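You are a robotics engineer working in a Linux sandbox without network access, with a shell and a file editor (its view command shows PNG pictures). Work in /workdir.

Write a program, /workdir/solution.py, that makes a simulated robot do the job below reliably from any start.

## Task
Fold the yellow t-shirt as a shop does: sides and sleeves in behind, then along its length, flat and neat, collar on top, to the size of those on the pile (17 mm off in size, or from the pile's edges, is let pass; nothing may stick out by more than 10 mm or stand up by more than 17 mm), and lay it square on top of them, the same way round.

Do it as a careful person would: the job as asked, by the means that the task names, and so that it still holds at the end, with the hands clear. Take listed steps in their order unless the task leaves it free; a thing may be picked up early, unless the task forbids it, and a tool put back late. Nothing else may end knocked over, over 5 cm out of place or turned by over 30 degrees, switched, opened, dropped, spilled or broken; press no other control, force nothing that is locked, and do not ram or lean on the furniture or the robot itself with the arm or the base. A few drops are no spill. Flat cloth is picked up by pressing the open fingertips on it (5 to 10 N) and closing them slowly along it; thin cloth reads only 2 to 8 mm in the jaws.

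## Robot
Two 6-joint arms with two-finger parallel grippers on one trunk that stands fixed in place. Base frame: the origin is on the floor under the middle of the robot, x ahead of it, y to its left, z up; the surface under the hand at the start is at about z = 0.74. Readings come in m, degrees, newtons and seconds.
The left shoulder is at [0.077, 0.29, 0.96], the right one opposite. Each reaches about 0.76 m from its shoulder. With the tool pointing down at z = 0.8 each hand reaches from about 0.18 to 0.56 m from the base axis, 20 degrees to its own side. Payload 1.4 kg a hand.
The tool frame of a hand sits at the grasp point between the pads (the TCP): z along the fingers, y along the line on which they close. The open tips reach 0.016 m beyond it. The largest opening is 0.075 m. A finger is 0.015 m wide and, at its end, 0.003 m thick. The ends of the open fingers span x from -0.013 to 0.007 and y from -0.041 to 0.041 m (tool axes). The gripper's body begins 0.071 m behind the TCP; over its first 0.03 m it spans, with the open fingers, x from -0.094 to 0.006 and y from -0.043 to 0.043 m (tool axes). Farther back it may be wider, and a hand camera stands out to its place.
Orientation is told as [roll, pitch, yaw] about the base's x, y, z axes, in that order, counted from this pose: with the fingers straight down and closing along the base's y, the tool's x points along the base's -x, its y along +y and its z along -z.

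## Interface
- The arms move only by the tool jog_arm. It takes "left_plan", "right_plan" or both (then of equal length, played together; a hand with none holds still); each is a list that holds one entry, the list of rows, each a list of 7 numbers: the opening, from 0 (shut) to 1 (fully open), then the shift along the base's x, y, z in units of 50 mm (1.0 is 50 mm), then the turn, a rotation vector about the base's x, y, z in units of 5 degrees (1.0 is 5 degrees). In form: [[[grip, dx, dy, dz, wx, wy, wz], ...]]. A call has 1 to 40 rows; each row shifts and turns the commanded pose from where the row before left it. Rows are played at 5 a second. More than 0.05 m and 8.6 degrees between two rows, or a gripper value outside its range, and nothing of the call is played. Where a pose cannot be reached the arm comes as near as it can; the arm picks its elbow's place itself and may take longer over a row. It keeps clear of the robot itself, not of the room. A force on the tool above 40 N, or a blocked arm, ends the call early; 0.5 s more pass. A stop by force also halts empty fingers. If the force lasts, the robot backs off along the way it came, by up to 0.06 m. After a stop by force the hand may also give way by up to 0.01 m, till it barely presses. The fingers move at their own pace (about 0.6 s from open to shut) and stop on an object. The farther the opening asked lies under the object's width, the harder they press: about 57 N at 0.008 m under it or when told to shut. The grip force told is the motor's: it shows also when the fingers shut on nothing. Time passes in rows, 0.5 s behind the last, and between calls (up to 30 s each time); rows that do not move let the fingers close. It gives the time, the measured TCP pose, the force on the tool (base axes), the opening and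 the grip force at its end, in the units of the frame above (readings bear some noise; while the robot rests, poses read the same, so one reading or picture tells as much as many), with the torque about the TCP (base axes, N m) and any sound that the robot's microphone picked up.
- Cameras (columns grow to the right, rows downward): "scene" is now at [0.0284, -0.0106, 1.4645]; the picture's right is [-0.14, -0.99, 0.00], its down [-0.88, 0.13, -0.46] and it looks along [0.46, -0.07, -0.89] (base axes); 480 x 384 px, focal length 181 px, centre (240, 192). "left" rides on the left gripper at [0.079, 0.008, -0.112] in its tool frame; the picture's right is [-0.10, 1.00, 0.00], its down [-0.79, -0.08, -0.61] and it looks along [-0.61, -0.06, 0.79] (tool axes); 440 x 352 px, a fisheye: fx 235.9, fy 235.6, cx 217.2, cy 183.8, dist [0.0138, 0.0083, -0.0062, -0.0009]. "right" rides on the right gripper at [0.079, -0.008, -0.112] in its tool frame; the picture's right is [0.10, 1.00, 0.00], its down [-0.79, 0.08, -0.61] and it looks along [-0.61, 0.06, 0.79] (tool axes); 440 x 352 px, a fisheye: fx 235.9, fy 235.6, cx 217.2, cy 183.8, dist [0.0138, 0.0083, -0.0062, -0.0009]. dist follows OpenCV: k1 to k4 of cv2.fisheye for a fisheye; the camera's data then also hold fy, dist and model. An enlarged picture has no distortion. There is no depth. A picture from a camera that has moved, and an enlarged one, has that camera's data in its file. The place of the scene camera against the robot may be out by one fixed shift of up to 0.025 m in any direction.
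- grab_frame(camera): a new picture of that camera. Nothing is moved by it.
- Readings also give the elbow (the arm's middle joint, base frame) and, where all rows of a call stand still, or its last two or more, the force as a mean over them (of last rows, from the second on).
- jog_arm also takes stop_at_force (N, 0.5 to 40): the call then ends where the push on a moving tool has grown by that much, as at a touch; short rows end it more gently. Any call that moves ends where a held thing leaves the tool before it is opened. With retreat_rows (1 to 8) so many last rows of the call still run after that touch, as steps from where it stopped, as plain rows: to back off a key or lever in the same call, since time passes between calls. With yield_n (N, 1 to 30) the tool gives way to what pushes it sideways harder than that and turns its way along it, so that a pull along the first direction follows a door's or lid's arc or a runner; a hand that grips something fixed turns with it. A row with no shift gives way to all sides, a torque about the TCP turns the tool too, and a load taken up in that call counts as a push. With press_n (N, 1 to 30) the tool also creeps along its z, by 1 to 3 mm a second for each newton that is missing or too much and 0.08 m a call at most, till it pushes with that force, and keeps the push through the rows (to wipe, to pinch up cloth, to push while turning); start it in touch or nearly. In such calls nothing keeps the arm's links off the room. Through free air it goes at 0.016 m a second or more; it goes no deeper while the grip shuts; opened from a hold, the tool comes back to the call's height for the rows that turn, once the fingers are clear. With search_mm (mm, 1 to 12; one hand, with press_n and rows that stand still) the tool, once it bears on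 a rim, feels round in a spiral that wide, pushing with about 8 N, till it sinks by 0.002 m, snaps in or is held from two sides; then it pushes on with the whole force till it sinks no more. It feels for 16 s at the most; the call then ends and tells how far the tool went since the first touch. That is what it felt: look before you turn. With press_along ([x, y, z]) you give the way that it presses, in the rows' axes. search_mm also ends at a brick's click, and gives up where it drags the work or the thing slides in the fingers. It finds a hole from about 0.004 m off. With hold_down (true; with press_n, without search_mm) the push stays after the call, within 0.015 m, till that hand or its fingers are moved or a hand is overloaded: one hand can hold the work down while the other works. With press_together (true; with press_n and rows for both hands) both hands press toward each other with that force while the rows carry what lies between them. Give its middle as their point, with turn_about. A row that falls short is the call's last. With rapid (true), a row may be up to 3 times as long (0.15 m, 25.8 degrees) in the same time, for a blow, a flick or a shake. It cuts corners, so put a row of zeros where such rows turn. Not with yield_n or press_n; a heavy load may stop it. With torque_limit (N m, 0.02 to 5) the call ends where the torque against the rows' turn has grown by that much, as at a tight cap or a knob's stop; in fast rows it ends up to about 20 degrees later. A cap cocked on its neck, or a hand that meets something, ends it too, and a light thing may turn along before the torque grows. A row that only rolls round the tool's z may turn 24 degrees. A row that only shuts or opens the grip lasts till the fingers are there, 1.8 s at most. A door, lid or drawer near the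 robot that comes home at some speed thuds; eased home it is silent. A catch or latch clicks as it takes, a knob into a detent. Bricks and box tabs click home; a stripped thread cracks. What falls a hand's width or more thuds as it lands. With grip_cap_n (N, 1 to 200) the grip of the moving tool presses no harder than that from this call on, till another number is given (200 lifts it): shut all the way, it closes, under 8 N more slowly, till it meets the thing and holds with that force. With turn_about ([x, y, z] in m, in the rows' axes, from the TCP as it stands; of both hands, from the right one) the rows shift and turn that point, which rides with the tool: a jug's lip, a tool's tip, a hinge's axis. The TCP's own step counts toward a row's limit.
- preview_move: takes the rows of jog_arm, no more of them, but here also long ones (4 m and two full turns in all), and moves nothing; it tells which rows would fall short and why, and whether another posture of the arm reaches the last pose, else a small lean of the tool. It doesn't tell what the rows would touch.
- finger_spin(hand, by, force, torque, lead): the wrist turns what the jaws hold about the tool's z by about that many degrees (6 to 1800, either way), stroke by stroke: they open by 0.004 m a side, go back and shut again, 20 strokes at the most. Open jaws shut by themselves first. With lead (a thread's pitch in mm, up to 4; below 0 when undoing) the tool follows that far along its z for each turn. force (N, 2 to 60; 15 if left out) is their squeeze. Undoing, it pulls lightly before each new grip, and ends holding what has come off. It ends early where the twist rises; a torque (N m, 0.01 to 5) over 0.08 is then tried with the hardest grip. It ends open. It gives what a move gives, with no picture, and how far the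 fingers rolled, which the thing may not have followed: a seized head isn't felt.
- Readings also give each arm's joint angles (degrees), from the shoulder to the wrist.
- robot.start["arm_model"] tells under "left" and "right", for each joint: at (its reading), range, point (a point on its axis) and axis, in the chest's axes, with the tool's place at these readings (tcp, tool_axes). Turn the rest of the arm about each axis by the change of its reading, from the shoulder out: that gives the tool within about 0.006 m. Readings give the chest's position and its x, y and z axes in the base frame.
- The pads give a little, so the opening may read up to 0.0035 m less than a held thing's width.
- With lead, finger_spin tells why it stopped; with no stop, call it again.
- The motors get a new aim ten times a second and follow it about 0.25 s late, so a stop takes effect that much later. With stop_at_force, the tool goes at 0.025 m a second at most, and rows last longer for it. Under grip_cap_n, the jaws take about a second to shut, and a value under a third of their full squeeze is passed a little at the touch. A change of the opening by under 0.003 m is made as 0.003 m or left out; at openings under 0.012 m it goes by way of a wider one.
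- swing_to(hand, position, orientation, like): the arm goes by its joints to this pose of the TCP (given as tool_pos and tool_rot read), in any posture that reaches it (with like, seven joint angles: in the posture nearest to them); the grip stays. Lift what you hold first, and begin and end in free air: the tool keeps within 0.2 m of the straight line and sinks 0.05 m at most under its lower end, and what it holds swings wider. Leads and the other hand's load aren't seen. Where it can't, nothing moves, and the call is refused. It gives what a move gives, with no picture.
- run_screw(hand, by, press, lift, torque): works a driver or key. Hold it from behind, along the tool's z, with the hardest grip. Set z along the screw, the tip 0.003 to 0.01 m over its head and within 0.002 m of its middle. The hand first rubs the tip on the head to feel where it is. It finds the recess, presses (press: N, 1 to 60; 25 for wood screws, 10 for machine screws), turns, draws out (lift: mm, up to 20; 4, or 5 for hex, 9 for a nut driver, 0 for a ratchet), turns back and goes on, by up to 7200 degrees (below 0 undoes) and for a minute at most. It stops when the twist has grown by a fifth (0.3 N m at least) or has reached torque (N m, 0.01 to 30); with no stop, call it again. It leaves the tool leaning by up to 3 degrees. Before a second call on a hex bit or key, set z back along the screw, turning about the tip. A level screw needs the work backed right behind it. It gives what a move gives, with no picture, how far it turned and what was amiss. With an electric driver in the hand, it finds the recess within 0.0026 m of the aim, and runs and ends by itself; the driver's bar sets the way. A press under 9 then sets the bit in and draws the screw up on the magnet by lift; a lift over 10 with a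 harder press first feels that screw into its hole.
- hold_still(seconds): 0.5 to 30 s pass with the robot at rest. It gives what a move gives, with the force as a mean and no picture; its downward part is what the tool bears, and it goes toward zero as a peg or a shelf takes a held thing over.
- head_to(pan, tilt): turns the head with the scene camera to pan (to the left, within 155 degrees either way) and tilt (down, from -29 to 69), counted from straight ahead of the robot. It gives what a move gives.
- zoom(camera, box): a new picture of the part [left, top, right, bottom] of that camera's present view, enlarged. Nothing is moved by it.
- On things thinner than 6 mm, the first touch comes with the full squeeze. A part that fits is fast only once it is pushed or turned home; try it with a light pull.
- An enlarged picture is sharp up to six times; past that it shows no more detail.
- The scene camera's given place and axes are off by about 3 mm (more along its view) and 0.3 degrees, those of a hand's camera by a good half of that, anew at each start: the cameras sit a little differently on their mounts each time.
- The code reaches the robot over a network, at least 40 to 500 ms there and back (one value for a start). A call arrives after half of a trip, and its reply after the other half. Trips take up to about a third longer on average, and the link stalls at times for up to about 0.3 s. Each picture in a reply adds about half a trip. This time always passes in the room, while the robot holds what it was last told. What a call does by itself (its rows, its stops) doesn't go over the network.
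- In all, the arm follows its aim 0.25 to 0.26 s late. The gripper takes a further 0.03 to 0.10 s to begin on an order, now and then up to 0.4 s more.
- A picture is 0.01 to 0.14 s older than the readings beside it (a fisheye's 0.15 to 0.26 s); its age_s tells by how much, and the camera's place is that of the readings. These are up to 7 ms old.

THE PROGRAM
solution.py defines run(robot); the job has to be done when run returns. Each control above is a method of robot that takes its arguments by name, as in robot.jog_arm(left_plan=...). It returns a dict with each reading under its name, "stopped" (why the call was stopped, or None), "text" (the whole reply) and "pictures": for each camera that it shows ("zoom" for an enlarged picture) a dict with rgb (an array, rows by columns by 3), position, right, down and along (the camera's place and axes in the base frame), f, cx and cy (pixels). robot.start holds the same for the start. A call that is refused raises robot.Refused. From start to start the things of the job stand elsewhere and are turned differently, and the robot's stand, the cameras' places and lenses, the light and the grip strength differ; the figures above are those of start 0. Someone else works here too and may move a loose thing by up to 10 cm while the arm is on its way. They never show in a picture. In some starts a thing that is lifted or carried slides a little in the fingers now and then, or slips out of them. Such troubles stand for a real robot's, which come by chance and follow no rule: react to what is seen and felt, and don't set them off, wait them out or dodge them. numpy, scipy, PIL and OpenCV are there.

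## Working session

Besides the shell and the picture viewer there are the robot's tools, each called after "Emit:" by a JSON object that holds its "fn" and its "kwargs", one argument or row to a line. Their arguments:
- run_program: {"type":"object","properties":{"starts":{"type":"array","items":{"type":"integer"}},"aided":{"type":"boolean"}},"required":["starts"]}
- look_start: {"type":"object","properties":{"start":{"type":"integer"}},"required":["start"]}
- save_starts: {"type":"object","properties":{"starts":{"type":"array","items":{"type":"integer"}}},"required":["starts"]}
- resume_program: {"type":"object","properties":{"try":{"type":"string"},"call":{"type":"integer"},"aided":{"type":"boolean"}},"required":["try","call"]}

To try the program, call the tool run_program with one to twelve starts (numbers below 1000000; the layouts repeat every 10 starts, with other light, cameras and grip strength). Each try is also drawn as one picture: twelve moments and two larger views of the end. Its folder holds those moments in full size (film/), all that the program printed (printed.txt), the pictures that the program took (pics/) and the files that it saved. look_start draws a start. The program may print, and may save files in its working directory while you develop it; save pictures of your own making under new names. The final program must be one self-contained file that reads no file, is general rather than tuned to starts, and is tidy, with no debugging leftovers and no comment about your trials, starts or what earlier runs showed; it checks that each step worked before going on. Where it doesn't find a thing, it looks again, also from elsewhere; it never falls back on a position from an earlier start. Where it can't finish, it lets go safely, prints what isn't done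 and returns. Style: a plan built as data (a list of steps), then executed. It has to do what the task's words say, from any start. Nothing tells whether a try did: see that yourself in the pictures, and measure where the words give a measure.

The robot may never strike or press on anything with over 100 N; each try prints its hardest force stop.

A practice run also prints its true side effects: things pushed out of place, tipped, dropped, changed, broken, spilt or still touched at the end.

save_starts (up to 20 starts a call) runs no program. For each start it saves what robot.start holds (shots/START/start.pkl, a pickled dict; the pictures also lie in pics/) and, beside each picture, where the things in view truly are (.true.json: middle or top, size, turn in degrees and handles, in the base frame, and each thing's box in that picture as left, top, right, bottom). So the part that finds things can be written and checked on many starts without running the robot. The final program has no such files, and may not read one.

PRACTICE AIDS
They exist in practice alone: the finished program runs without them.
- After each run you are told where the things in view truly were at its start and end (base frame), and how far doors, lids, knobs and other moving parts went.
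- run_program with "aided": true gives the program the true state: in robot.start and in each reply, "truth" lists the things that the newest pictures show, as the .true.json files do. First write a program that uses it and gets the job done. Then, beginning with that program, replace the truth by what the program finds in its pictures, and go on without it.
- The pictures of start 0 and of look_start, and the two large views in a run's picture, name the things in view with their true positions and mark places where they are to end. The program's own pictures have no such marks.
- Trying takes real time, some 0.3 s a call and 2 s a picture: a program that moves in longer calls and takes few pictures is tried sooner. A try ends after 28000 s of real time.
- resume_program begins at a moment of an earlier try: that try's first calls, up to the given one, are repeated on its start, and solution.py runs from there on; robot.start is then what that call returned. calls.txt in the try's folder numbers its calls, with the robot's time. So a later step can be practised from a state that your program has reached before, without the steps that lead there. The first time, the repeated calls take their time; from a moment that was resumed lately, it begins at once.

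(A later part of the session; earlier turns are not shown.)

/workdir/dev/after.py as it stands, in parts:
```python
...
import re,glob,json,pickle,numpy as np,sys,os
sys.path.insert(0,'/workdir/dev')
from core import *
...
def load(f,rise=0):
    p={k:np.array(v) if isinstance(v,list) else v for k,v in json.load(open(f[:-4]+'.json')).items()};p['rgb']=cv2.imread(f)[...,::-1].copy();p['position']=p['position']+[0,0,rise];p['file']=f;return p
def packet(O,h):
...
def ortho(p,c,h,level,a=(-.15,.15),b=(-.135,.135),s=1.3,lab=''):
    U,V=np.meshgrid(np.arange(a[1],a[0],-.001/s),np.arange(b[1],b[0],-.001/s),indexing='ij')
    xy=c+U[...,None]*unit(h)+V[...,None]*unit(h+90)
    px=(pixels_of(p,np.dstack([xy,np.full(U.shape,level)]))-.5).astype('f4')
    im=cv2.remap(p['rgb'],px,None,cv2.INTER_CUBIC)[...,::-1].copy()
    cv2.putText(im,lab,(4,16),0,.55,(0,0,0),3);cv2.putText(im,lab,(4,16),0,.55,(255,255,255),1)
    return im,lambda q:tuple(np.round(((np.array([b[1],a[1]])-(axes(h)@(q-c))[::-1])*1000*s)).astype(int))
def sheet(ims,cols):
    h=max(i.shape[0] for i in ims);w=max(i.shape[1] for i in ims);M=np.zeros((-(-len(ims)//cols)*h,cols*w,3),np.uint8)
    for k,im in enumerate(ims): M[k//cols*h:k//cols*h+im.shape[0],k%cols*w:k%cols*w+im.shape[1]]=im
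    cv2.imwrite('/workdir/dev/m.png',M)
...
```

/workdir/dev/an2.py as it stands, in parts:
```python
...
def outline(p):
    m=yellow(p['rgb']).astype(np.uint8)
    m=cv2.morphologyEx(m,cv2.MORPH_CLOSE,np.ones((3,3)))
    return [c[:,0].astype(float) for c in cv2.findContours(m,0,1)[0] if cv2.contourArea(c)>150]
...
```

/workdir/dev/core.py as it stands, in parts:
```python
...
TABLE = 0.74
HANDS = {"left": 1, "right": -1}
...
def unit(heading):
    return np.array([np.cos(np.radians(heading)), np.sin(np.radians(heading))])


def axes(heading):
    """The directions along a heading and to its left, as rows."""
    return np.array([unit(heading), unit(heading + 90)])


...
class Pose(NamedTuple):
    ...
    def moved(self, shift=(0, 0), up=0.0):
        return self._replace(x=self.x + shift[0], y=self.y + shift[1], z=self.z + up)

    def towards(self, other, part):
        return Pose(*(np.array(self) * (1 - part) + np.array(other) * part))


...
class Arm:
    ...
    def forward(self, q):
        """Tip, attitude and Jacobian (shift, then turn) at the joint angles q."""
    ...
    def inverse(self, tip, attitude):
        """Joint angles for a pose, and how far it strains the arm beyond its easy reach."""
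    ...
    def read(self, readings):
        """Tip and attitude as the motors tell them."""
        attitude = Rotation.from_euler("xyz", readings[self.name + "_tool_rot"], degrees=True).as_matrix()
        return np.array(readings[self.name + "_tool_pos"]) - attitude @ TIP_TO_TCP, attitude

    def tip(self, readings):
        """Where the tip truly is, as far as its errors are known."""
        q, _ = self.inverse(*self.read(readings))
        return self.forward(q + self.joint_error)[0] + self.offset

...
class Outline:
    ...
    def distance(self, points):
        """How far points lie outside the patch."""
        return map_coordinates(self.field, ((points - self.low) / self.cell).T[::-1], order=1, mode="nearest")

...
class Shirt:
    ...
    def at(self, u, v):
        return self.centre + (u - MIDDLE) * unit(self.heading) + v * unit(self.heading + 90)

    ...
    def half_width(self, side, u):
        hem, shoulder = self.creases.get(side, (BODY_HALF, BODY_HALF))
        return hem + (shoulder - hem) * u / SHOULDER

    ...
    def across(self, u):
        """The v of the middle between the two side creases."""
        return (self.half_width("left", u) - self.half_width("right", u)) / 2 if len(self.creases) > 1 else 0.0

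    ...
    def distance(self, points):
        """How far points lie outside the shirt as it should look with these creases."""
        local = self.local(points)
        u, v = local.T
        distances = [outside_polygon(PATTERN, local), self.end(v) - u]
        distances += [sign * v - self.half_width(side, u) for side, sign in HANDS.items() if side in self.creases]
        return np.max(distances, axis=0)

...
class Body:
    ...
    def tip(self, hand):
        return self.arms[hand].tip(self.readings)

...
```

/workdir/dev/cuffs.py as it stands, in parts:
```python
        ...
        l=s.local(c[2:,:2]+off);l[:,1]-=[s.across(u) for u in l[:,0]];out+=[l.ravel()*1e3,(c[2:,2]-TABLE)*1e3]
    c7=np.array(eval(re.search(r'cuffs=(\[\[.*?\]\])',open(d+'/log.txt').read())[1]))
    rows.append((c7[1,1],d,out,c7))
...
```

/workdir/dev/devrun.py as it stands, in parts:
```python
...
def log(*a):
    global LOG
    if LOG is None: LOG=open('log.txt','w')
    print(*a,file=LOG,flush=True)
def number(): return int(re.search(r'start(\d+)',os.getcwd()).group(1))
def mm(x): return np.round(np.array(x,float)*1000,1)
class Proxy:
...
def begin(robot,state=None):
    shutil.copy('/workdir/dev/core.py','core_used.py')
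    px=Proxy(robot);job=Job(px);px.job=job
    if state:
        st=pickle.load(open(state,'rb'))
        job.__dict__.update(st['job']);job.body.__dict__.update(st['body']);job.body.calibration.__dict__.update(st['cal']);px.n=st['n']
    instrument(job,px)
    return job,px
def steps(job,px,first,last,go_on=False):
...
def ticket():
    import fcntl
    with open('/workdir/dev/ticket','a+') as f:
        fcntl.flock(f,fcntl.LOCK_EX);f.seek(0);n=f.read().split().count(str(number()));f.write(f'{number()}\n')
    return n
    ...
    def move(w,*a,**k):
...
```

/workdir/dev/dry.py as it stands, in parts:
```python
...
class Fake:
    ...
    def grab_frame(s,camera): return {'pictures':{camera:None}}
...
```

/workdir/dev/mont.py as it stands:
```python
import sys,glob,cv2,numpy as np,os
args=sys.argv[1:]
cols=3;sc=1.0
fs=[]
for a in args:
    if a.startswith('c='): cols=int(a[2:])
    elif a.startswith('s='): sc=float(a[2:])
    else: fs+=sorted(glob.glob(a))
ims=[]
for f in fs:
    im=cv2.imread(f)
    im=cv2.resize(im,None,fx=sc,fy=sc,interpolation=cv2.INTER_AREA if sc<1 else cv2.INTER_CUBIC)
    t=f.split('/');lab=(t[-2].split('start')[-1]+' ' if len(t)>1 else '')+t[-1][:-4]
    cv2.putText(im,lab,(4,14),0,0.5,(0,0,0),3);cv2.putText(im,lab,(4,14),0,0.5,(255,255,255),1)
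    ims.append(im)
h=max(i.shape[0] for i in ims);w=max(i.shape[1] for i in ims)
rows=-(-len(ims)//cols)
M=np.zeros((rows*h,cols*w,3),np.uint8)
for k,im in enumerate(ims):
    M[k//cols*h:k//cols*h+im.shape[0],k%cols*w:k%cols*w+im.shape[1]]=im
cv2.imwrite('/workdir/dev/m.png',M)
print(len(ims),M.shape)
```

```bash
cd /workdir; cat > dev/pk.py <<'EOF'
# packets after a given state: python dev/pk.py STATE 'runs/..' ...
import sys;sys.path.insert(0,'/workdir/dev')
from after import *
k=int(sys.argv[1]);ims=[]
for d in sum((sorted(glob.glob(a)) for a in sys.argv[2:]),[]):
    if not os.path.exists(d+f'/state_{k}.pkl'): continue
    f=sorted(glob.glob(d+f'/s{k}_*zoom.pkl'))[-1];p,T,_=pickle.load(open(f,'rb'))
    s=pickle.load(open(d+f'/state_{k}.pkl','rb'))['job']['shirt']
    if k>=7: im,g=ortho(p,s.middle,s.axis,TABLE+.02,a=(-.13,.135),b=(-.12,.12),s=1.05,lab=d[5:8]+' '+d[-4:])
    else: im,g=ortho(p,s.middle,s.axis,TABLE+.012,a=(-.24,.24),b=(-.12,.12),s=.9,lab=d[5:8]+' '+d[-4:])
    ims.append(im)
    l=re.findall(r'TRUTH 7 (.*)',open(d+'/log.txt').read());dd=s.distance(s.outline.points)
    print(d[5:8],d[-4:],f'L={s.length*1e3:.0f} W={s.width*1e3:.0f} out={dd.max()*1e3:.0f}',re.sub(r'sides=\[.*?\] top=\S+','',l[0]) if l else '')
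sheet(ims,6)
EOF
python dev/pk.py 7 'runs/048*' 'runs/046*'
```

```text
048 1160 L=219 W=172 out=15 hemspread=18 neck-hem lateral=25 along=16  cuffs=[[13.3, 56.7], [29.8, -31.0]] neck=[104.5 -14.8] hem=[83.2  5.9] top=0.777
048 1161 L=217 W=179 out=13 hemspread=37 neck-hem lateral=5 along=10  cuffs=[[21.7, 25.0], [25.6, 15.5]] neck=[104.2 -10.5] hem=[94.7 -5.9] top=0.778
048 1163 L=222 W=176 out=10 hemspread=21 neck-hem lateral=8 along=14  cuffs=[[11.7, 29.6], [5.8, 48.0]] neck=[103.2 -16.8] hem=[ 87.3 -14.4] top=0.779
048 1164 L=221 W=184 out=14 hemspread=21 neck-hem lateral=6 along=27  cuffs=[[19.6, 45.8], [22.1, 24.7]] neck=[107.2 -12.4] hem=[82.  -2.3] top=0.775
048 1165 L=222 W=191 out=13 hemspread=40 neck-hem lateral=-7 along=18  cuffs=[[11.2, 0.9], [-16.5, 63.7]] neck=[104.9  -7.4] hem=[ 86.2 -12.2] top=0.78
048 1167 L=219 W=175 out=18 hemspread=28 neck-hem lateral=13 along=22  cuffs=[[38.9, 12.5], [57.5, 22.4]] neck=[108.   -8.1] hem=[85.   2.7] top=0.784
048 1169 L=219 W=182 out=10 hemspread=40 neck-hem lateral=6 along=5  cuffs=[[1.2, 30.2], [-3.6, 42.3]] neck=[ 94.5 -14.3] hem=[89.1 -8.2] top=0.784
048 1171 L=217 W=176 out=6 hemspread=40 neck-hem lateral=-10 along=0  cuffs=[[4.0, 33.4], [-4.2, 27.7]] neck=[99.9  5.9] hem=[96.9 -3.4] top=0.782
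046 1140 L=221 W=175 out=12 hemspread=17 neck-hem lateral=5 along=16  cuffs=[[-20.8, -48.9], [5.1, 54.8]] neck=[102.   -3.7] hem=[86.2  1.7] top=0.776
046 1141 L=221 W=180 out=11 hemspread=40 neck-hem lateral=16 along=-4  cuffs=[[-34.1, -37.8], [-19.4, 46.4]] neck=[ 92.9 -12.3] hem=[98.5  3.3] top=0.778
046 1142 L=223 W=175 out=10 hemspread=24 neck-hem lateral=-19 along=30  cuffs=[[-3.2, -44.9], [-1.0, 73.1]] neck=[109.2   5. ] hem=[74.1  4.5] top=0.776
046 1143 L=222 W=180 out=12 hemspread=25 neck-hem lateral=-7 along=14  cuffs=[[-16.0, -57.6], [23.7, 45.1]] neck=[105.7  -4.3] hem=[ 91.7 -11.9] top=0.774
046 1144 L=222 W=178 out=9 hemspread=23 neck-hem lateral=-11 along=9  cuffs=[[-18.1, -50.9], [3.1, 28.9]] neck=[105.6   2.2] hem=[97.3 -9.8] top=0.781
046 1145 L=224 W=174 out=9 hemspread=23 neck-hem lateral=4 along=25  cuffs=[[-5.0, -34.4], [21.4, 48.9]] neck=[107.   -2.6] hem=[82.  -2.4] top=0.78
046 1146 L=217 W=182 out=9 hemspread=16 neck-hem lateral=-12 along=12  cuffs=[[-21.1, -58.1], [-32.2, 89.1]] neck=[104.7   1.7] hem=[ 92.2 -10.4] top=0.781
046 1147 L=220 W=174 out=6 hemspread=20 neck-hem lateral=-16 along=30  cuffs=[[-1.5, -39.5], [31.1, 4.1]] neck=[104.1   6.1] hem=[70.5 -0.9] top=0.785
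046 1148 L=219 W=178 out=7 hemspread=32 neck-hem lateral=-13 along=9  cuffs=[[9.9, -38.0], [-2.9, 68.7]] neck=[94.1  4.9] hem=[83.  -6.6] top=0.777
046 1149 L=218 W=181 out=18 hemspread=31 neck-hem lateral=-2 along=21  cuffs=[[-28.9, -52.8], [28.0, 54.8]] neck=[104.3  -6.6] hem=[83.7 -9.2] top=0.777
046 1151 L=219 W=180 out=5 hemspread=44 neck-hem lateral=4 along=5  cuffs=[[-24.9, -55.1], [-23.5, 22.0]] neck=[100.2 -14.8] hem=[ 94.9 -11.9] top=0.779
046 1158 L=226 W=178 out=14 hemspread=28 neck-hem lateral=-13 along=21  cuffs=[[-3.6, -45.6], [-6.3, 80.8]] neck=[99.9 12.5] hem=[76.3  3.8] top=0.78
```

View /workdir/dev/m.png

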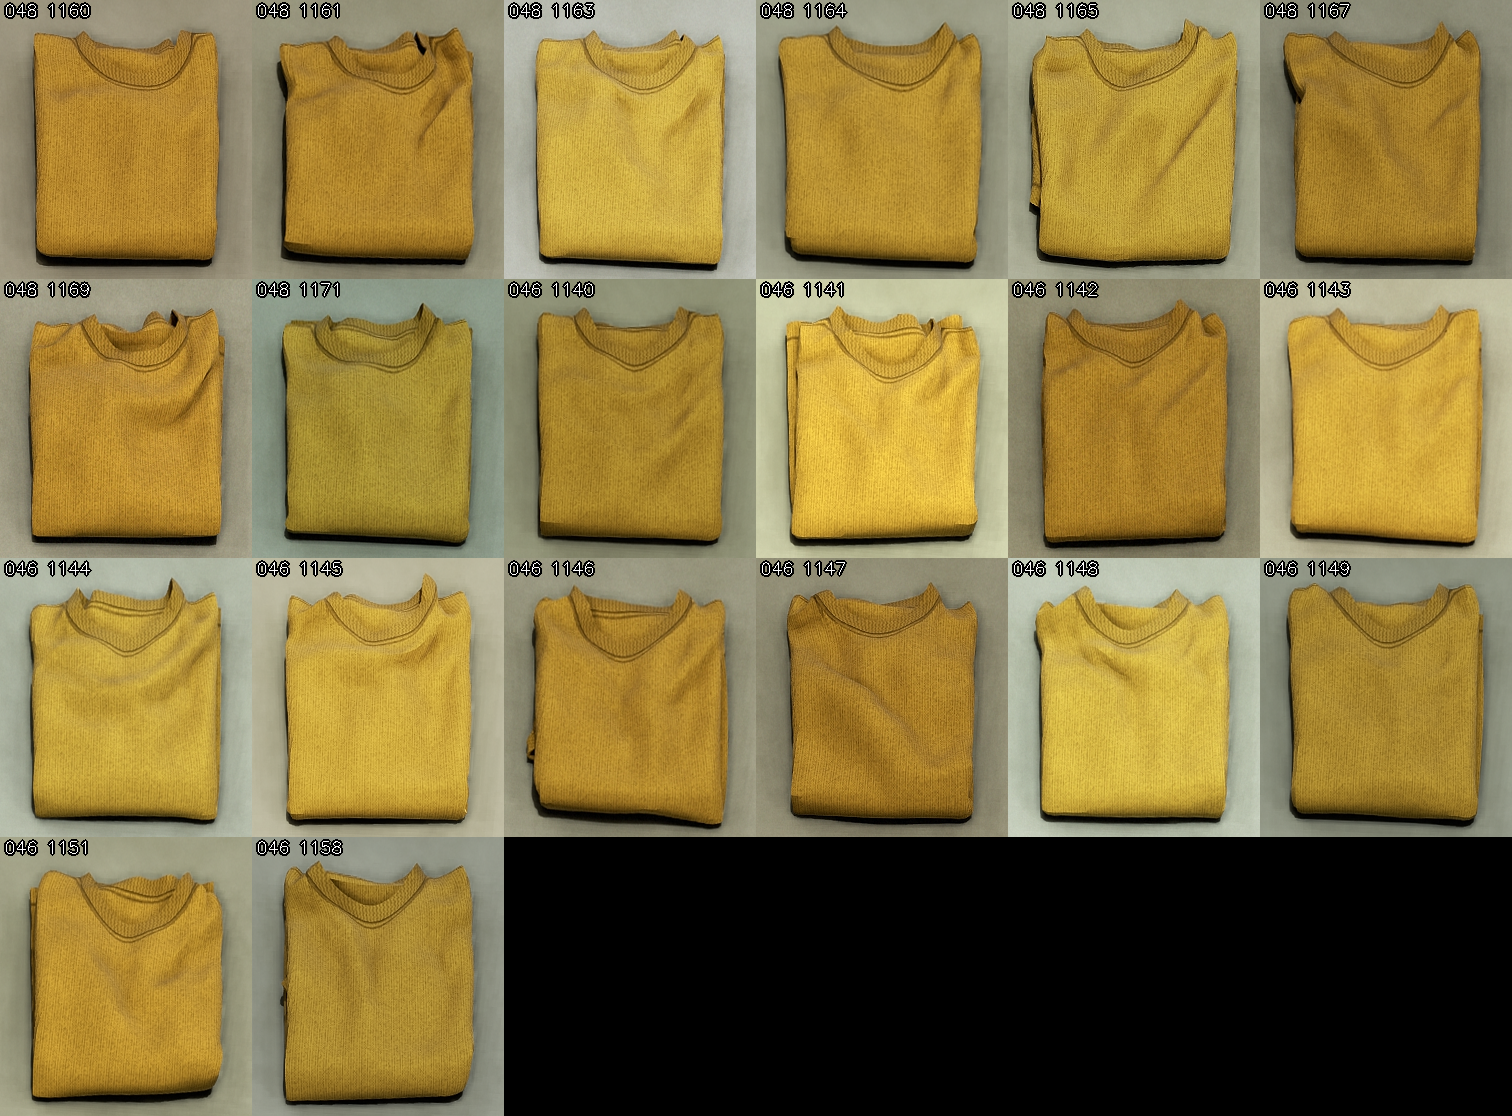

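```bash
cd /workdir
cat > dev/hem.py <<'EOF'
import sys;sys.path.insert(0,'/workdir/dev')
from after import *
Y=lambda T:[t for t in T if 'yellow' in t['name']][0]
for d in sum((sorted(glob.glob(a)) for a in sys.argv[1:]),[]):
    if not os.path.exists(d+'/state_7.pkl'): continue
    F=sorted(glob.glob(d+'/s7_*zoom.pkl'))
    s6=f'/workdir/runs/046_start{d[-4:]}/state_6.pkl' if not os.path.exists(d+'/state_6.pkl') else d+'/state_6.pkl'
    s=pickle.load(open(s6,'rb'))['job']['shirt'];A=axes(s.axis-180)
    t0=Y(pickle.load(open(sorted(glob.glob(d+'/s7h_*zoom.pkl'))[-1],'rb'))[1]);t1,t2=[Y(pickle.load(open(f,'rb'))[1]) for f in(F[-2],F[-1])]
    hem=lambda t:np.array(t['own_corners'])[:2,:2].mean(0);nk=lambda t:np.array(t['neck'][:2]);sp=lambda t:np.linalg.norm(np.diff(np.array(t['own_corners'])[:2,:2],axis=0))*1e3
    s7=pickle.load(open(d+'/state_7.pkl','rb'))['job']['shirt']
    print(d[5:8],d[-4:],f'strip hem-neck {(A@(hem(t0)-nk(t0)))*1e3} s.hem={s.hem*1e3:.0f} spread {sp(t0):.0f}>{sp(t2):.0f} pinch move',A@(hem(t1)-hem(t0))*1e3,'fold move',A@(hem(t2)-hem(t1))*1e3,'neck-hem',A@(nk(t2)-hem(t2))*1e3,'neck vs hem before',A@(nk(t2)-hem(t1))*1e3,f'L={s7.length*1e3:.0f}',re.findall(r'hands (.*)',open(d+'/log.txt').read())[-1])
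EOF
python dev/hem.py 'runs/046*' 'runs/048*'
```

```text
046 1140 strip hem-neck [422.   4.] s.hem=4 spread 18>17 pinch move [-12.   2.] fold move [ 3. -0.] neck-hem [16. -5.] neck vs hem before [19. -5.] L=221 [398.3 -66.8] [399.5  58.9]
046 1141 strip hem-neck [421.  -2.] s.hem=2 spread 39>40 pinch move [-7.  1.] fold move [31.  3.] neck-hem [ -5. -16.] neck vs hem before [ 26. -13.] L=221 [401.2 -56.8] [398.9  65.5]
046 1142 strip hem-neck [420.  -6.] s.hem=4 spread 25>24 pinch move [-7. -1.] fold move [-1. -0.] neck-hem [35.  0.] neck vs hem before [35. -0.] L=223 [401.  -49.2] [403.4  69.4]
046 1143 strip hem-neck [418.  -2.] s.hem=5 spread 23>25 pinch move [-12.   3.] fold move [ 9. -4.] neck-hem [14.  8.] neck vs hem before [23.  3.] L=222 [390.5 -74.1] [398.3  48.9]
046 1144 strip hem-neck [418.   3.] s.hem=4 spread 20>23 pinch move [-14.   2.] fold move [ 3. -3.] neck-hem [ 8. 12.] neck vs hem before [11.  9.] L=222 [390.4 -75.1] [397.7  49.8]
046 1145 strip hem-neck [423.  -2.] s.hem=3 spread 24>23 pinch move [-8. -0.] fold move [-3.  1.] neck-hem [25. -0.] neck vs hem before [22.  1.] L=224 [398.6 -64.1] [402.4  60.7]
046 1146 strip hem-neck [418.   2.] s.hem=5 spread 15>16 pinch move [-12.   1.] fold move [ 6. -3.] neck-hem [12. 13.] neck vs hem before [18.  9.] L=217 [392.2 -66.8] [397.5  53.7]
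046 1147 strip hem-neck [423.  -8.] s.hem=3 spread 19>20 pinch move [-10.   2.] fold move [-6.  1.] neck-hem [34.  7.] neck vs hem before [28.  8.] L=220 [395.6 -57.8] [398.6  66.5]
046 1148 strip hem-neck [424.   2.] s.hem=3 spread 30>32 pinch move [-9.  1.] fold move [ 9. -4.] neck-hem [11. 12.] neck vs hem before [20.  7.] L=219 [394.6 -66.9] [402.8  59. ]
046 1149 strip hem-neck [418.   6.] s.hem=8 spread 27>31 pinch move [-10.   3.] fold move [ 8. -4.] neck-hem [21.  3.] neck vs hem before [29. -1.] L=218 [397.4 -75.5] [403.1  45.5]
046 1151 strip hem-neck [414. -11.] s.hem=6 spread 55>44 pinch move [-8. -2.] fold move [22.  4.] neck-hem [ 5. -3.] neck vs hem before [27.  2.] L=219 [397.4 -60.6] [401.3  64.4]
046 1158 strip hem-neck [422.  -7.] s.hem=3 spread 27>28 pinch move [-8.  1.] fold move [1. 3.] neck-hem [23.  9.] neck vs hem before [24. 12.] L=226 [397.3 -52. ] [402.8  68.2]
048 1160 strip hem-neck [420.  13.] s.hem=3 spread 18>18 pinch move [-12.   3.] fold move [ 7. -2.] neck-hem [ 21. -21.] neck vs hem before [ 28. -23.] L=219 [397.2 -68.3] [399.1  51.2]
048 1161 strip hem-neck [421.   8.] s.hem=9 spread 32>37 pinch move [-9.  1.] fold move [24. -4.] neck-hem [10. -4.] neck vs hem before [34. -8.] L=217 [401.3 -75.7] [406.8  49.7]
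048 1163 strip hem-neck [423.   7.] s.hem=1 spread 21>21 pinch move [-10.   2.] fold move [-0. -0.] neck-hem [16. -2.] neck vs hem before [16. -2.] L=222 [394.7 -83. ] [402.2  38.7]
048 1164 strip hem-neck [417.   7.] s.hem=7 spread 19>21 pinch move [-9.  0.] fold move [ 3. -2.] neck-hem [ 25. -10.] neck vs hem before [ 28. -12.] L=221 [400.5 -77.5] [403.   56.5]
048 1165 strip hem-neck [425.   0.] s.hem=3 spread 39>40 pinch move [-10.  -3.] fold move [2. 2.] neck-hem [18.  7.] neck vs hem before [20.  9.] L=222 [398.7 -73.4] [401.8  58.5]
048 1167 strip hem-neck [425.   3.] s.hem=3 spread 25>28 pinch move [-10.   2.] fold move [ 2. -2.] neck-hem [ 22. -12.] neck vs hem before [ 25. -14.] L=219 [394.8 -63. ] [395.6  56.6]
048 1169 strip hem-neck [422.   8.] s.hem=7 spread 38>40 pinch move [-10.  -2.] fold move [ 8. -2.] neck-hem [ 5. -6.] neck vs hem before [14. -8.] L=219 [399.  -79.3] [405.   40.6]
048 1171 strip hem-neck [417.   2.] s.hem=7 spread 36>40 pinch move [-9. -1.] fold move [19. -2.] neck-hem [ 2. 10.] neck vs hem before [21.  7.] L=217 [401.2 -67.5] [403.9  58.3]
```

```bash
cd /workdir
cat > solution.py <<'EOF'
import sys; sys.path.insert(0,'/workdir/dev')
from devrun import *
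def run(robot):
    job,px=begin(robot,f'/workdir/runs/046_start{number()}/state_6.pkl');b=job.body
    s0=job.shirt
    def cu():
        t=px.truth;A=axes(s0.axis-180)
        f=lambda p:np.r_[mm(A@(np.array(p[:2])-s0.middle)),mm(p[2]-TABLE)]
        log('CUFF',*[f(p) for p in t['own_corners'][2:]],'hem',f(np.mean(t['own_corners'][:2],0)),'hands',*[f(b.tip(h)) for h in HANDS])
    def carry(paths):
        pickle.dump((job.shirt,b.arms),open('held.pkl','wb'))
        n=len(paths['left']);cuts=[5,7,9,11,13,15,17]
        for i,j in zip([0]+cuts,cuts+[n]):
            b.move({h:p[i:j] for h,p in paths.items()})
            t=px.tag;px.tag=t+'f'
            for h in HANDS: px.grab_frame(camera=h)
            px.zoom(camera='scene',box=[140,90,340,250]);px.tag=t;cu()
    job.carry=carry
    px.zoom(camera='scene',box=[140,90,340,250]);cu()
    steps(job,px,7,8,go_on=True);cu()
EOF
```

```text
(no output)
```

Emit:
{"fn": "resume_program", "kwargs": {
  "try": "046_start1141",
  "call": 54,
  "aided": true
}}

```text
start 1141: the program ran to its end; ended at 145 s after 43 calls; force stops 0; side effects: none; picture: runs/049_start1141/film.png
truly, at the start (base frame, m): yellow t-shirt middle [0.525, 0.045, 0.742], its own corners (two of the hem, then the upper outer ends) [[0.255, -0.048, 0.742], [0.351, 0.271, 0.742], [0.707, 0.254, 0.743], [0.563, -0.229, 0.743]], the middle of its top edge [0.719, -0.013, 0.742], 100% lying open; folded green t-shirt middle [0.436, -0.369, 0.78], turned -77.0 degrees; folded blue t-shirt middle [0.446, -0.356, 0.759], turned -79.0 degrees; linen board middle [0.44, -0.363, 0.744], turned -78.0 degrees
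truly, at the end (base frame, m): yellow t-shirt middle [0.597, -0.007, 0.756], its own corners (two of the hem, then the upper outer ends) [[0.696, 0.012, 0.757], [0.683, -0.016, 0.758], [0.588, -0.047, 0.749], [0.594, 0.007, 0.754]], the middle of its top edge [0.706, -0.009, 0.753], 24% lying open; folded green t-shirt middle [0.436, -0.369, 0.78], turned -77.0 degrees; folded blue t-shirt middle [0.446, -0.356, 0.759], turned -79.0 degrees; linen board middle [0.44, -0.363, 0.744], turned -78.0 degrees
```

```bash
cd /workdir; grep -E "CUFF|TRUTH|follow" runs/049_start1141/log.txt; python dev/mont.py c=3 s=0.9 'runs/049_start1141/s7f_07[59]_left.png' 'runs/049_start1141/s7f_083_left.png' 'runs/049_start1141/s7f_076_right.png' 'runs/049_start1141/s7f_08[04]_right.png' 'runs/049_start1141/s7f_077_zoom.png' 'runs/049_start1141/s7f_08[15]_zoom.png'
```

```text
CUFF [-150.9  -29.1    9. ] [-143.8   46.7   22. ] hem [203.6   2.   22.5] hands [-259.4  529.5  178.9] [-291.3 -510.2  174.7]
   61 follow [-8.2 -0.4] -0.3 hands [399.8 -62.4] [398.7  60.1]
CUFF [-131.   -30.7   70. ] [-116.    40.9   75. ] hem [195.1   2.2  22. ] hands [-134.2   56.5  112.9] [-137.8  -55.   112.6]
CUFF [-40.2 -40.2  63. ] [-23.8  10.4  43. ] hem [195.1   2.2  22. ] hands [-84.5  54.8 141.1] [-84.3 -52.3 141.6]
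CUFF [ 10.1 -28.6  33. ] [17.3 13.2 39. ] hem [195.1   2.2  22. ] hands [-25.3  53.2 157.1] [-23.5 -54.  158.2]
CUFF [ 59. -34.  23.] [72.5 18.7 29. ] hem [195.1   1.7  22. ] hands [ 43.1  52.9 158.5] [ 45.  -56.9 156.3]
CUFF [ 87.  -36.7  15. ] [88.5 18.2 16. ] hem [195.6   1.2  22. ] hands [104.6  53.2 140.5] [111.  -57.1 146.6]
CUFF [ 90.9 -37.9   9. ] [99.4 14.9 17. ] hem [197.6   2.2  23. ] hands [161.9  56.1 108.3] [161.  -62.  110.7]
CUFF [ 99.9 -37.1   9. ] [108.4  15.7  14. ] hem [203.2   5.5  22. ] hands [196.   57.8  73.7] [190.6 -67.3  67. ]
CUFF [101.9 -37.2   9. ] [110.5  16.6  14. ] hem [203.2   7.5  17. ] hands [206.8  60.2  25. ] [205.5 -68.6  29.5]
TRUTH 7 hemspread=31 neck-hem lateral=-1 along=18 sides=[199. 165. 201. 169.] top=0.781 cuffs=[[-11.6, -38.7], [-4.1, 15.1]] neck=[107.4  -4.1] hem=[91.1  3.4] top=0.781
CUFF [112.7 -47.5   9. ] [120.2   6.3  14. ] hem [215.4  -5.3  17.5] hands [-261.4  526.5  177.4] [-286.1 -510.9  179.6]
9 (1038, 1296, 3)
```

View /workdir/dev/m.png

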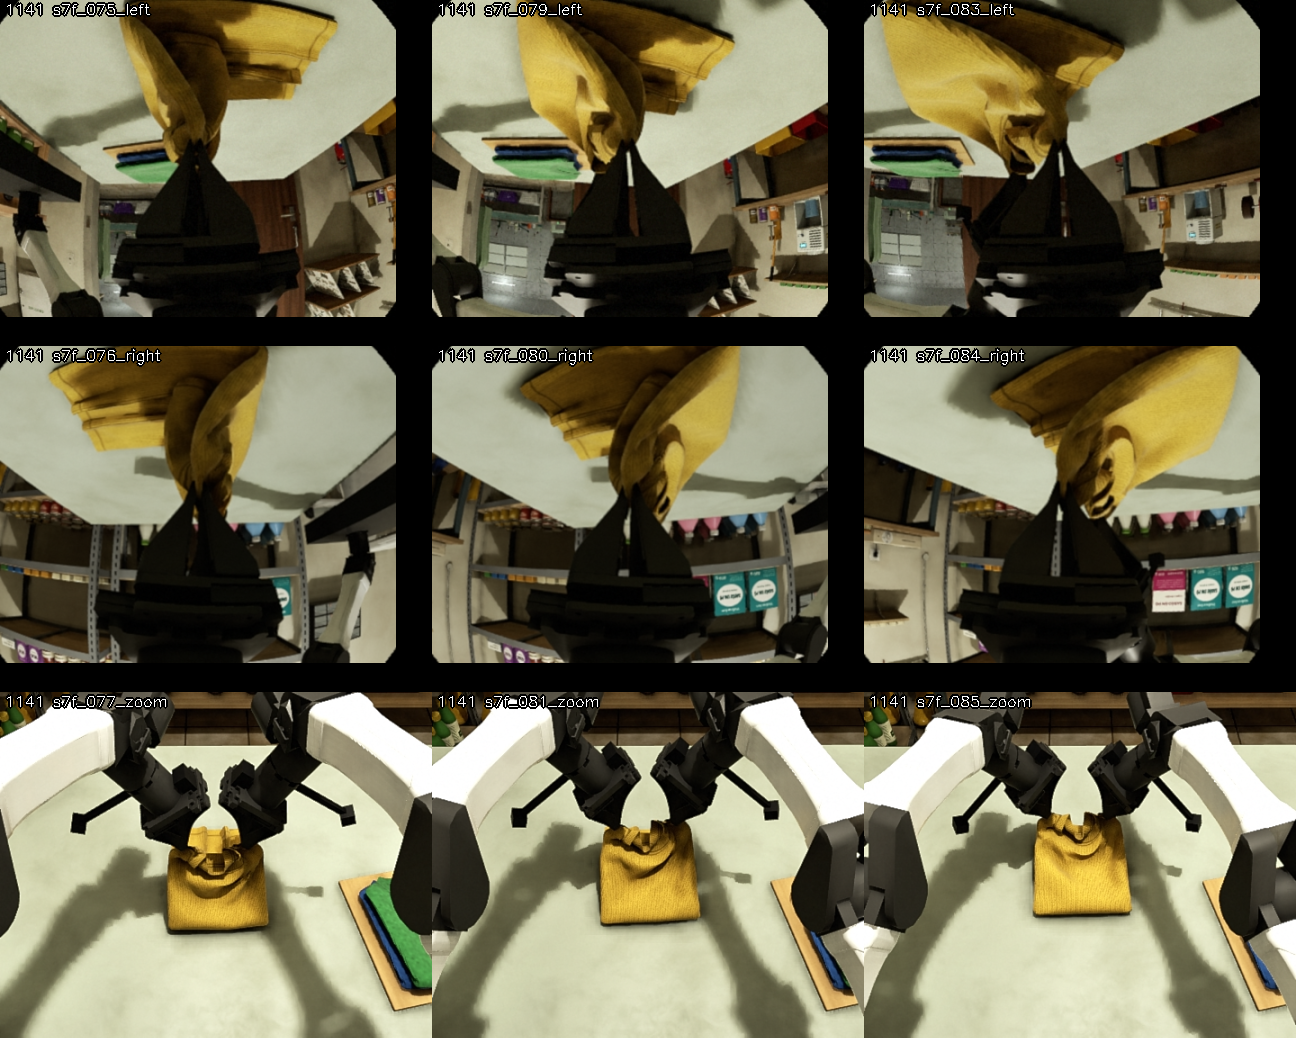

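```bash
cd /workdir; rm -f dev/ticket; cat > solution.py <<'EOF'
import sys; sys.path.insert(0,'/workdir/dev')
from devrun import *
V=[(.33,.3,18),(.29,.3,18),(.36,0,30),(.33,.5,24)]
def run(robot):
    job,px=begin(robot,f'/workdir/runs/046_start{number()}/state_6.pkl');b=job.body
    H,k,n=V[ticket()%len(V)];log('VARIANT',H,k,n);core.ARC_HEIGHT=H
    def arc(start,end,height,count):
        return [start.towards(end,(1-np.cos(a))/2).moved(up=height*np.sin(a)*(1-k*np.cos(a))) for a in np.linspace(0,np.pi,n+1)[1:]]
    core.arc=arc
    steps(job,px,7,8,go_on=True)
EOF
```

```text
(no output)
```

Emit:
{"fn": "resume_program", "kwargs": {
  "try": "046_start1141",
  "call": 54,
  "aided": true
}}

```text
start 1141: the program ran to its end; ended at 130 s after 11 calls; force stops 0; side effects: none; picture: runs/050_start1141/film.png
truly, at the start (base frame, m): yellow t-shirt middle [0.525, 0.045, 0.742], its own corners (two of the hem, then the upper outer ends) [[0.255, -0.048, 0.742], [0.351, 0.271, 0.742], [0.707, 0.254, 0.743], [0.563, -0.229, 0.743]], the middle of its top edge [0.719, -0.013, 0.742], 100% lying open; folded green t-shirt middle [0.436, -0.369, 0.78], turned -77.0 degrees; folded blue t-shirt middle [0.446, -0.356, 0.759], turned -79.0 degrees; linen board middle [0.44, -0.363, 0.744], turned -78.0 degrees
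truly, at the end (base frame, m): yellow t-shirt middle [0.589, -0.005, 0.755], its own corners (two of the hem, then the upper outer ends) [[0.683, 0.031, 0.756], [0.684, -0.001, 0.755], [0.593, -0.051, 0.749], [0.607, 0.038, 0.748]], the middle of its top edge [0.697, -0.006, 0.75], 26% lying open; folded green t-shirt middle [0.436, -0.369, 0.78], turned -77.0 degrees; folded blue t-shirt middle [0.446, -0.356, 0.759], turned -79.0 degrees; linen board middle [0.44, -0.363, 0.744], turned -78.0 degrees
```

Emit:
{"fn": "resume_program", "kwargs": {
  "try": "046_start1141",
  "call": 54,
  "aided": true
}}

```text
start 1141: the program ran to its end; ended at 130 s after 11 calls; force stops 0; side effects: none; picture: runs/051_start1141/film.png
truly, at the start (base frame, m): yellow t-shirt middle [0.525, 0.045, 0.742], its own corners (two of the hem, then the upper outer ends) [[0.255, -0.048, 0.742], [0.351, 0.271, 0.742], [0.707, 0.254, 0.743], [0.563, -0.229, 0.743]], the middle of its top edge [0.719, -0.013, 0.742], 100% lying open; folded green t-shirt middle [0.436, -0.369, 0.78], turned -77.0 degrees; folded blue t-shirt middle [0.446, -0.356, 0.759], turned -79.0 degrees; linen board middle [0.44, -0.363, 0.744], turned -78.0 degrees
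truly, at the end (base frame, m): yellow t-shirt middle [0.603, -0.005, 0.755], its own corners (two of the hem, then the upper outer ends) [[0.708, 0.023, 0.757], [0.705, -0.014, 0.765], [0.582, -0.067, 0.749], [0.607, 0.036, 0.748]], the middle of its top edge [0.7, -0.007, 0.765], 24% lying open; folded green t-shirt middle [0.436, -0.369, 0.78], turned -77.0 degrees; folded blue t-shirt middle [0.446, -0.356, 0.759], turned -79.0 degrees; linen board middle [0.44, -0.363, 0.744], turned -78.0 degrees
```

Emit:
{"fn": "resume_program", "kwargs": {
  "try": "046_start1141",
  "call": 54,
  "aided": true
}}

```text
start 1141: the program ran to its end; ended at 132 s after 11 calls; force stops 0; side effects: none; picture: runs/052_start1141/film.png
truly, at the start (base frame, m): yellow t-shirt middle [0.525, 0.045, 0.742], its own corners (two of the hem, then the upper outer ends) [[0.255, -0.048, 0.742], [0.351, 0.271, 0.742], [0.707, 0.254, 0.743], [0.563, -0.229, 0.743]], the middle of its top edge [0.719, -0.013, 0.742], 100% lying open; folded green t-shirt middle [0.436, -0.369, 0.78], turned -77.0 degrees; folded blue t-shirt middle [0.446, -0.356, 0.759], turned -79.0 degrees; linen board middle [0.44, -0.363, 0.744], turned -78.0 degrees
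truly, at the end (base frame, m): yellow t-shirt middle [0.598, -0.009, 0.755], its own corners (two of the hem, then the upper outer ends) [[0.699, 0.02, 0.757], [0.685, -0.008, 0.761], [0.593, -0.047, 0.749], [0.571, 0.052, 0.749]], the middle of its top edge [0.703, -0.001, 0.754], 25% lying open; folded green t-shirt middle [0.436, -0.369, 0.78], turned -77.0 degrees; folded blue t-shirt middle [0.446, -0.356, 0.759], turned -79.0 degrees; linen board middle [0.44, -0.363, 0.744], turned -78.0 degrees
```

Emit:
{"fn": "resume_program", "kwargs": {
  "try": "046_start1146",
  "call": 54,
  "aided": true
}}

```text
start 1146: the program ran to its end; ended at 112 s after 11 calls; force stops 0; side effects: none; picture: runs/053_start1146/film.png
truly, at the start (base frame, m): yellow t-shirt middle [0.473, 0.041, 0.742], its own corners (two of the hem, then the upper outer ends) [[0.267, -0.157, 0.742], [0.22, 0.173, 0.742], [0.551, 0.307, 0.743], [0.622, -0.193, 0.743]], the middle of its top edge [0.674, 0.069, 0.742], 100% lying open; folded green t-shirt middle [0.513, -0.392, 0.78], turned -93.0 degrees; folded blue t-shirt middle [0.523, -0.392, 0.759], turned -96.0 degrees; linen board middle [0.518, -0.388, 0.744], turned -94.0 degrees
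truly, at the end (base frame, m): yellow t-shirt middle [0.563, 0.008, 0.754], its own corners (two of the hem, then the upper outer ends) [[0.655, 0.012, 0.752], [0.657, -0.002, 0.751], [0.563, -0.06, 0.749], [0.533, 0.083, 0.754]], the middle of its top edge [0.67, 0.018, 0.746], 27% lying open; folded green t-shirt middle [0.513, -0.392, 0.78], turned -93.0 degrees; folded blue t-shirt middle [0.523, -0.392, 0.759], turned -96.0 degrees; linen board middle [0.518, -0.388, 0.744], turned -94.0 degrees
```

Emit:
{"fn": "resume_program", "kwargs": {
  "try": "046_start1146",
  "call": 54,
  "aided": true
}}

```text
start 1146: the program ran to its end; ended at 142 s after 28 calls; force stops 0; side effects: none; picture: runs/054_start1146/film.png
truly, at the start (base frame, m): yellow t-shirt middle [0.473, 0.041, 0.742], its own corners (two of the hem, then the upper outer ends) [[0.267, -0.157, 0.742], [0.22, 0.173, 0.742], [0.551, 0.307, 0.743], [0.622, -0.193, 0.743]], the middle of its top edge [0.674, 0.069, 0.742], 100% lying open; folded green t-shirt middle [0.513, -0.392, 0.78], turned -93.0 degrees; folded blue t-shirt middle [0.523, -0.392, 0.759], turned -96.0 degrees; linen board middle [0.518, -0.388, 0.744], turned -94.0 degrees
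truly, at the end (base frame, m): yellow t-shirt middle [0.575, 0.011, 0.754], its own corners (two of the hem, then the upper outer ends) [[0.665, 0.016, 0.751], [0.665, 0.0, 0.75], [0.558, -0.049, 0.749], [0.55, 0.069, 0.749]], the middle of its top edge [0.68, -0.011, 0.747], 26% lying open; folded green t-shirt middle [0.513, -0.392, 0.78], turned -93.0 degrees; folded blue t-shirt middle [0.523, -0.392, 0.759], turned -96.0 degrees; linen board middle [0.518, -0.388, 0.744], turned -94.0 degrees
While trying to fold the shoulders over to the hem: a move ended early (stopped in row 19 (right hand): the arm was blocked; the commanded pose is now the measured one).
```

```bash
cd /workdir; grep VARIANT runs/05*/log.txt; python dev/hem.py 'runs/05*'; python dev/pk.py 7 'runs/05*'
```

```text
runs/050_start1141/log.txt:VARIANT 0.33 0.3 18
runs/051_start1141/log.txt:VARIANT 0.29 0.3 18
runs/052_start1141/log.txt:VARIANT 0.36 0 30
runs/053_start1146/log.txt:VARIANT 0.33 0.3 18
runs/054_start1146/log.txt:VARIANT 0.29 0.3 18
050 1141 strip hem-neck [421.  -2.] s.hem=2 spread 39>32 pinch move [-8.  1.] fold move [14.  9.] neck-hem [ 13. -21.] neck vs hem before [ 27. -12.] L=223 [401.1 -55.1] [398.8  67.2]
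051 1141 strip hem-neck [421.  -2.] s.hem=2 spread 39>37 pinch move [-7.  0.] fold move [36. -2.] neck-hem [ -7. -11.] neck vs hem before [ 30. -13.] L=219 [400.5 -59.4] [399.6  63.3]
052 1141 strip hem-neck [421.  -2.] s.hem=2 spread 39>31 pinch move [-8.  1.] fold move [23. -0.] neck-hem [11. -7.] neck vs hem before [33. -7.] L=223 [400.7 -62.2] [401.2  61.1]
053 1146 strip hem-neck [418.   2.] s.hem=5 spread 15>14 pinch move [-12.   0.] fold move [ 1. -3.] neck-hem [14. 13.] neck vs hem before [15. 10.] L=221 [392.9 -65. ] [398.6  55.9]
054 1146 strip hem-neck [386.  -4.] s.hem=5 spread 16>16 pinch move [-3.  3.] fold move [5. 1.] neck-hem [ 14. -19.] neck vs hem before [ 19. -19.] L=227 [396.4 -64.1] [404.1  47.4]
050 1141 L=223 W=184 out=15 hemspread=32 neck-hem lateral=21 along=13  cuffs=[[0.4, -47.5], [23.4, 39.6]] neck=[108.5 -13.4] hem=[97.2  8.9] top=0.781
051 1141 L=219 W=178 out=9 hemspread=37 neck-hem lateral=12 along=-6  cuffs=[[-32.3, -61.8], [-1.5, 39.6]] neck=[88.9 -8.5] hem=[96.   2.6] top=0.786
052 1141 L=223 W=174 out=8 hemspread=31 neck-hem lateral=1 along=13  cuffs=[[-13.2, -37.5], [-24.1, 63.3]] neck=[101.2  -4. ] hem=[91.   4.2] top=0.781
053 1146 L=221 W=181 out=14 hemspread=14 neck-hem lateral=-11 along=16  cuffs=[[-8.6, -66.5], [-25.4, 78.7]] neck=[105.1   1.4] hem=[ 89.9 -10.3] top=0.78
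054 1146 L=227 W=184 out=10 hemspread=16 neck-hem lateral=19 along=15  cuffs=[[-16.6, -59.8], [-29.9, 57.7]] neck=[103.6 -16.3] hem=[87.8  2. ] top=0.779
```

View /workdir/dev/m.png

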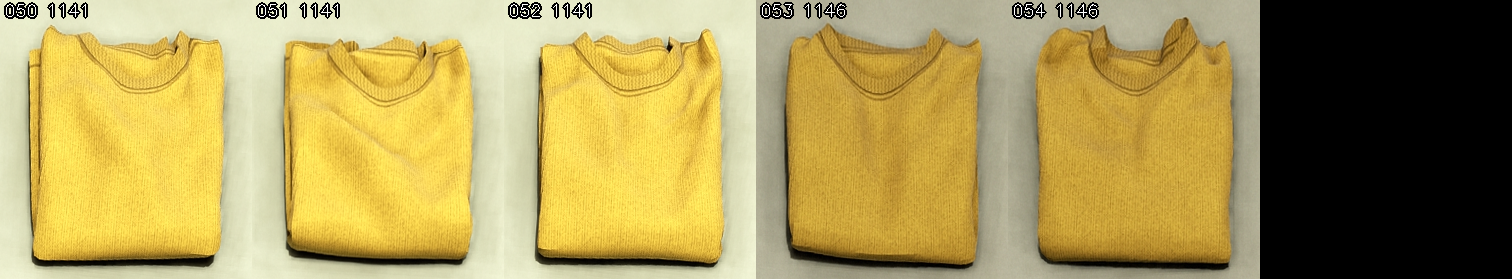

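```bash
cd /workdir; grep -B3 -A6 STOP runs/054_start1146/log.txt | cut -c1-220; cat > dev/hemsee.py <<'EOF'
import sys;sys.path.insert(0,'/workdir/dev')
from after import *
d=sys.argv[1];s,arms=pickle.load(open(d+'/held.pkl','rb'));ims=[]
c=s.at(.06,s.across(.06));h=s.axis-180
for hand in HANDS:
  for f in sorted(glob.glob(d+f'/s7f_*_{hand}.pkl'))[3:]:
    p,T,r=pickle.load(open(f,'rb'));a=arms[hand];tip,R=a.read(r)
    q=a.inverse(tip,R)[0];t2,R2,_=a.forward(q+a.joint_error);t2=t2+a.offset;spin=Rotation.from_rotvec(a.leftover[3:]).as_matrix()@R2@R.T
    eye=t2+spin@(np.array(p['position'])-tip);B=np.array([p['right'],p['down'],p['along']])@spin.T
    U,V=np.meshgrid(np.arange(.12,-.1,-.0008),np.arange(.14,-.14,-.0008),indexing='ij');xy=c+U[...,None]*unit(h)+V[...,None]*unit(h+90)
    L=(np.dstack([xy,np.full(U.shape,TABLE+.005)])-eye)@B.T;th=np.arctan2(np.hypot(L[...,0],L[...,1]),L[...,2]);rad=th*np.polyval([*p['dist'][::-1],1],th**2)/np.hypot(L[...,0],L[...,1])
    px=np.dstack([p['cx']+p['f']*rad*L[...,0],p['cy']+p['fy']*rad*L[...,1]])-.5
    im=cv2.remap(p['rgb'],px.astype('f4'),None,cv2.INTER_LINEAR)[...,::-1].copy()
    g=lambda q:tuple(np.round((np.array([.14,.12])-(axes(h)@(q-c))[::-1])/.0008).astype(int))
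    cv2.polylines(im,[np.array([g(s.at(u,v)) for u,v in[(.2,s.half_width('left',.2)),(s.hem,s.half_width('left',0)),(s.hem,-s.half_width('right',0)),(.2,-s.half_width('right',.2))]])],False,(255,0,255),1)
    cv2.circle(im,g(t2[:2]),4,(0,0,255),-1);cv2.putText(im,f'{hand} {f[-13:-4]} z={(t2[2]-TABLE)*1e3:.0f}',(4,16),0,.5,(255,255,255),1);ims.append(im)
sheet(ims,4)
EOF
python dev/hemsee.py runs/049_start1141
```

```text
   59 pinch      t=100 w=54 l p=[281  67 747] o=[-128   34    7] err=[-3.8  0.5  2.2] F=[-4.8  2.5 10.3] op=2.6 gf=48
   59 pinch      t=100 w=54 r p=[283 -48 747] o=[132  34  -7] err=[-5.5 -4.7  0.8] F=[-4.1 -2.4  9.5] op=2.9 gf=54
   60 follow [-9.2 -2.6] 1.0 hands [397.  -64.3] [400.9  55.9]
   61 fold_lengt t=105 w=176 l p=[654  89 762] o=[-48  34  -8] err=[-0.7 -5.8  3.1] F=[ 3.6 -0.2 -1. ] op=2.4 gf=47 STOP=stopped in row 19 (right hand): the arm was blocked; the commanded pose is now the measured one
   61 fold_lengt t=105 w=176 r p=[663 -47 762] o=[52 34  8] err=[-111.3  102.2   60.1] F=[-12.   -3.2   1.2] op=2.4 gf=54 STOP=stopped in row 19 (right hand): the arm was blocked; the commanded pose is now the measured o
      ['stopped in row 19 (right hand): the arm was blocked; the commanded pose is now the measured one']
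   63 fold_lengt t=111 w=275 l p=[278  68 757] o=[-128   34    7] err=[ 0.3 -0.6 -3.6] F=[-2.7  2.8  4.7] op=2.4 gf=47
   63 fold_lengt t=111 w=275 r p=[278 -53 757] o=[132  34  -7] err=[26.2 10.7  0.9] F=[1.8 1.2 3.1] op=2.4 gf=54
PRINT While trying to fold the shoulders over to the hem: a move ended early (stopped in row 19 (right hand): the arm was blocked; the commanded pose is now the measured one).
   64 clear_hand t=113 w=289 l p=[282  68 759] o=[-128   34    7] err=[-1.8 -0.3 -4.4] F=[-3.5  1.   0.7] op=17.5 gf=0
   64 clear_hand t=113 w=289 r p=[282 -53 759] o=[132  34  -7] err=[ 7.4 -0.8 -5. ] F=[-4.6 -0.6  1.9] op=18.5 gf=0
```

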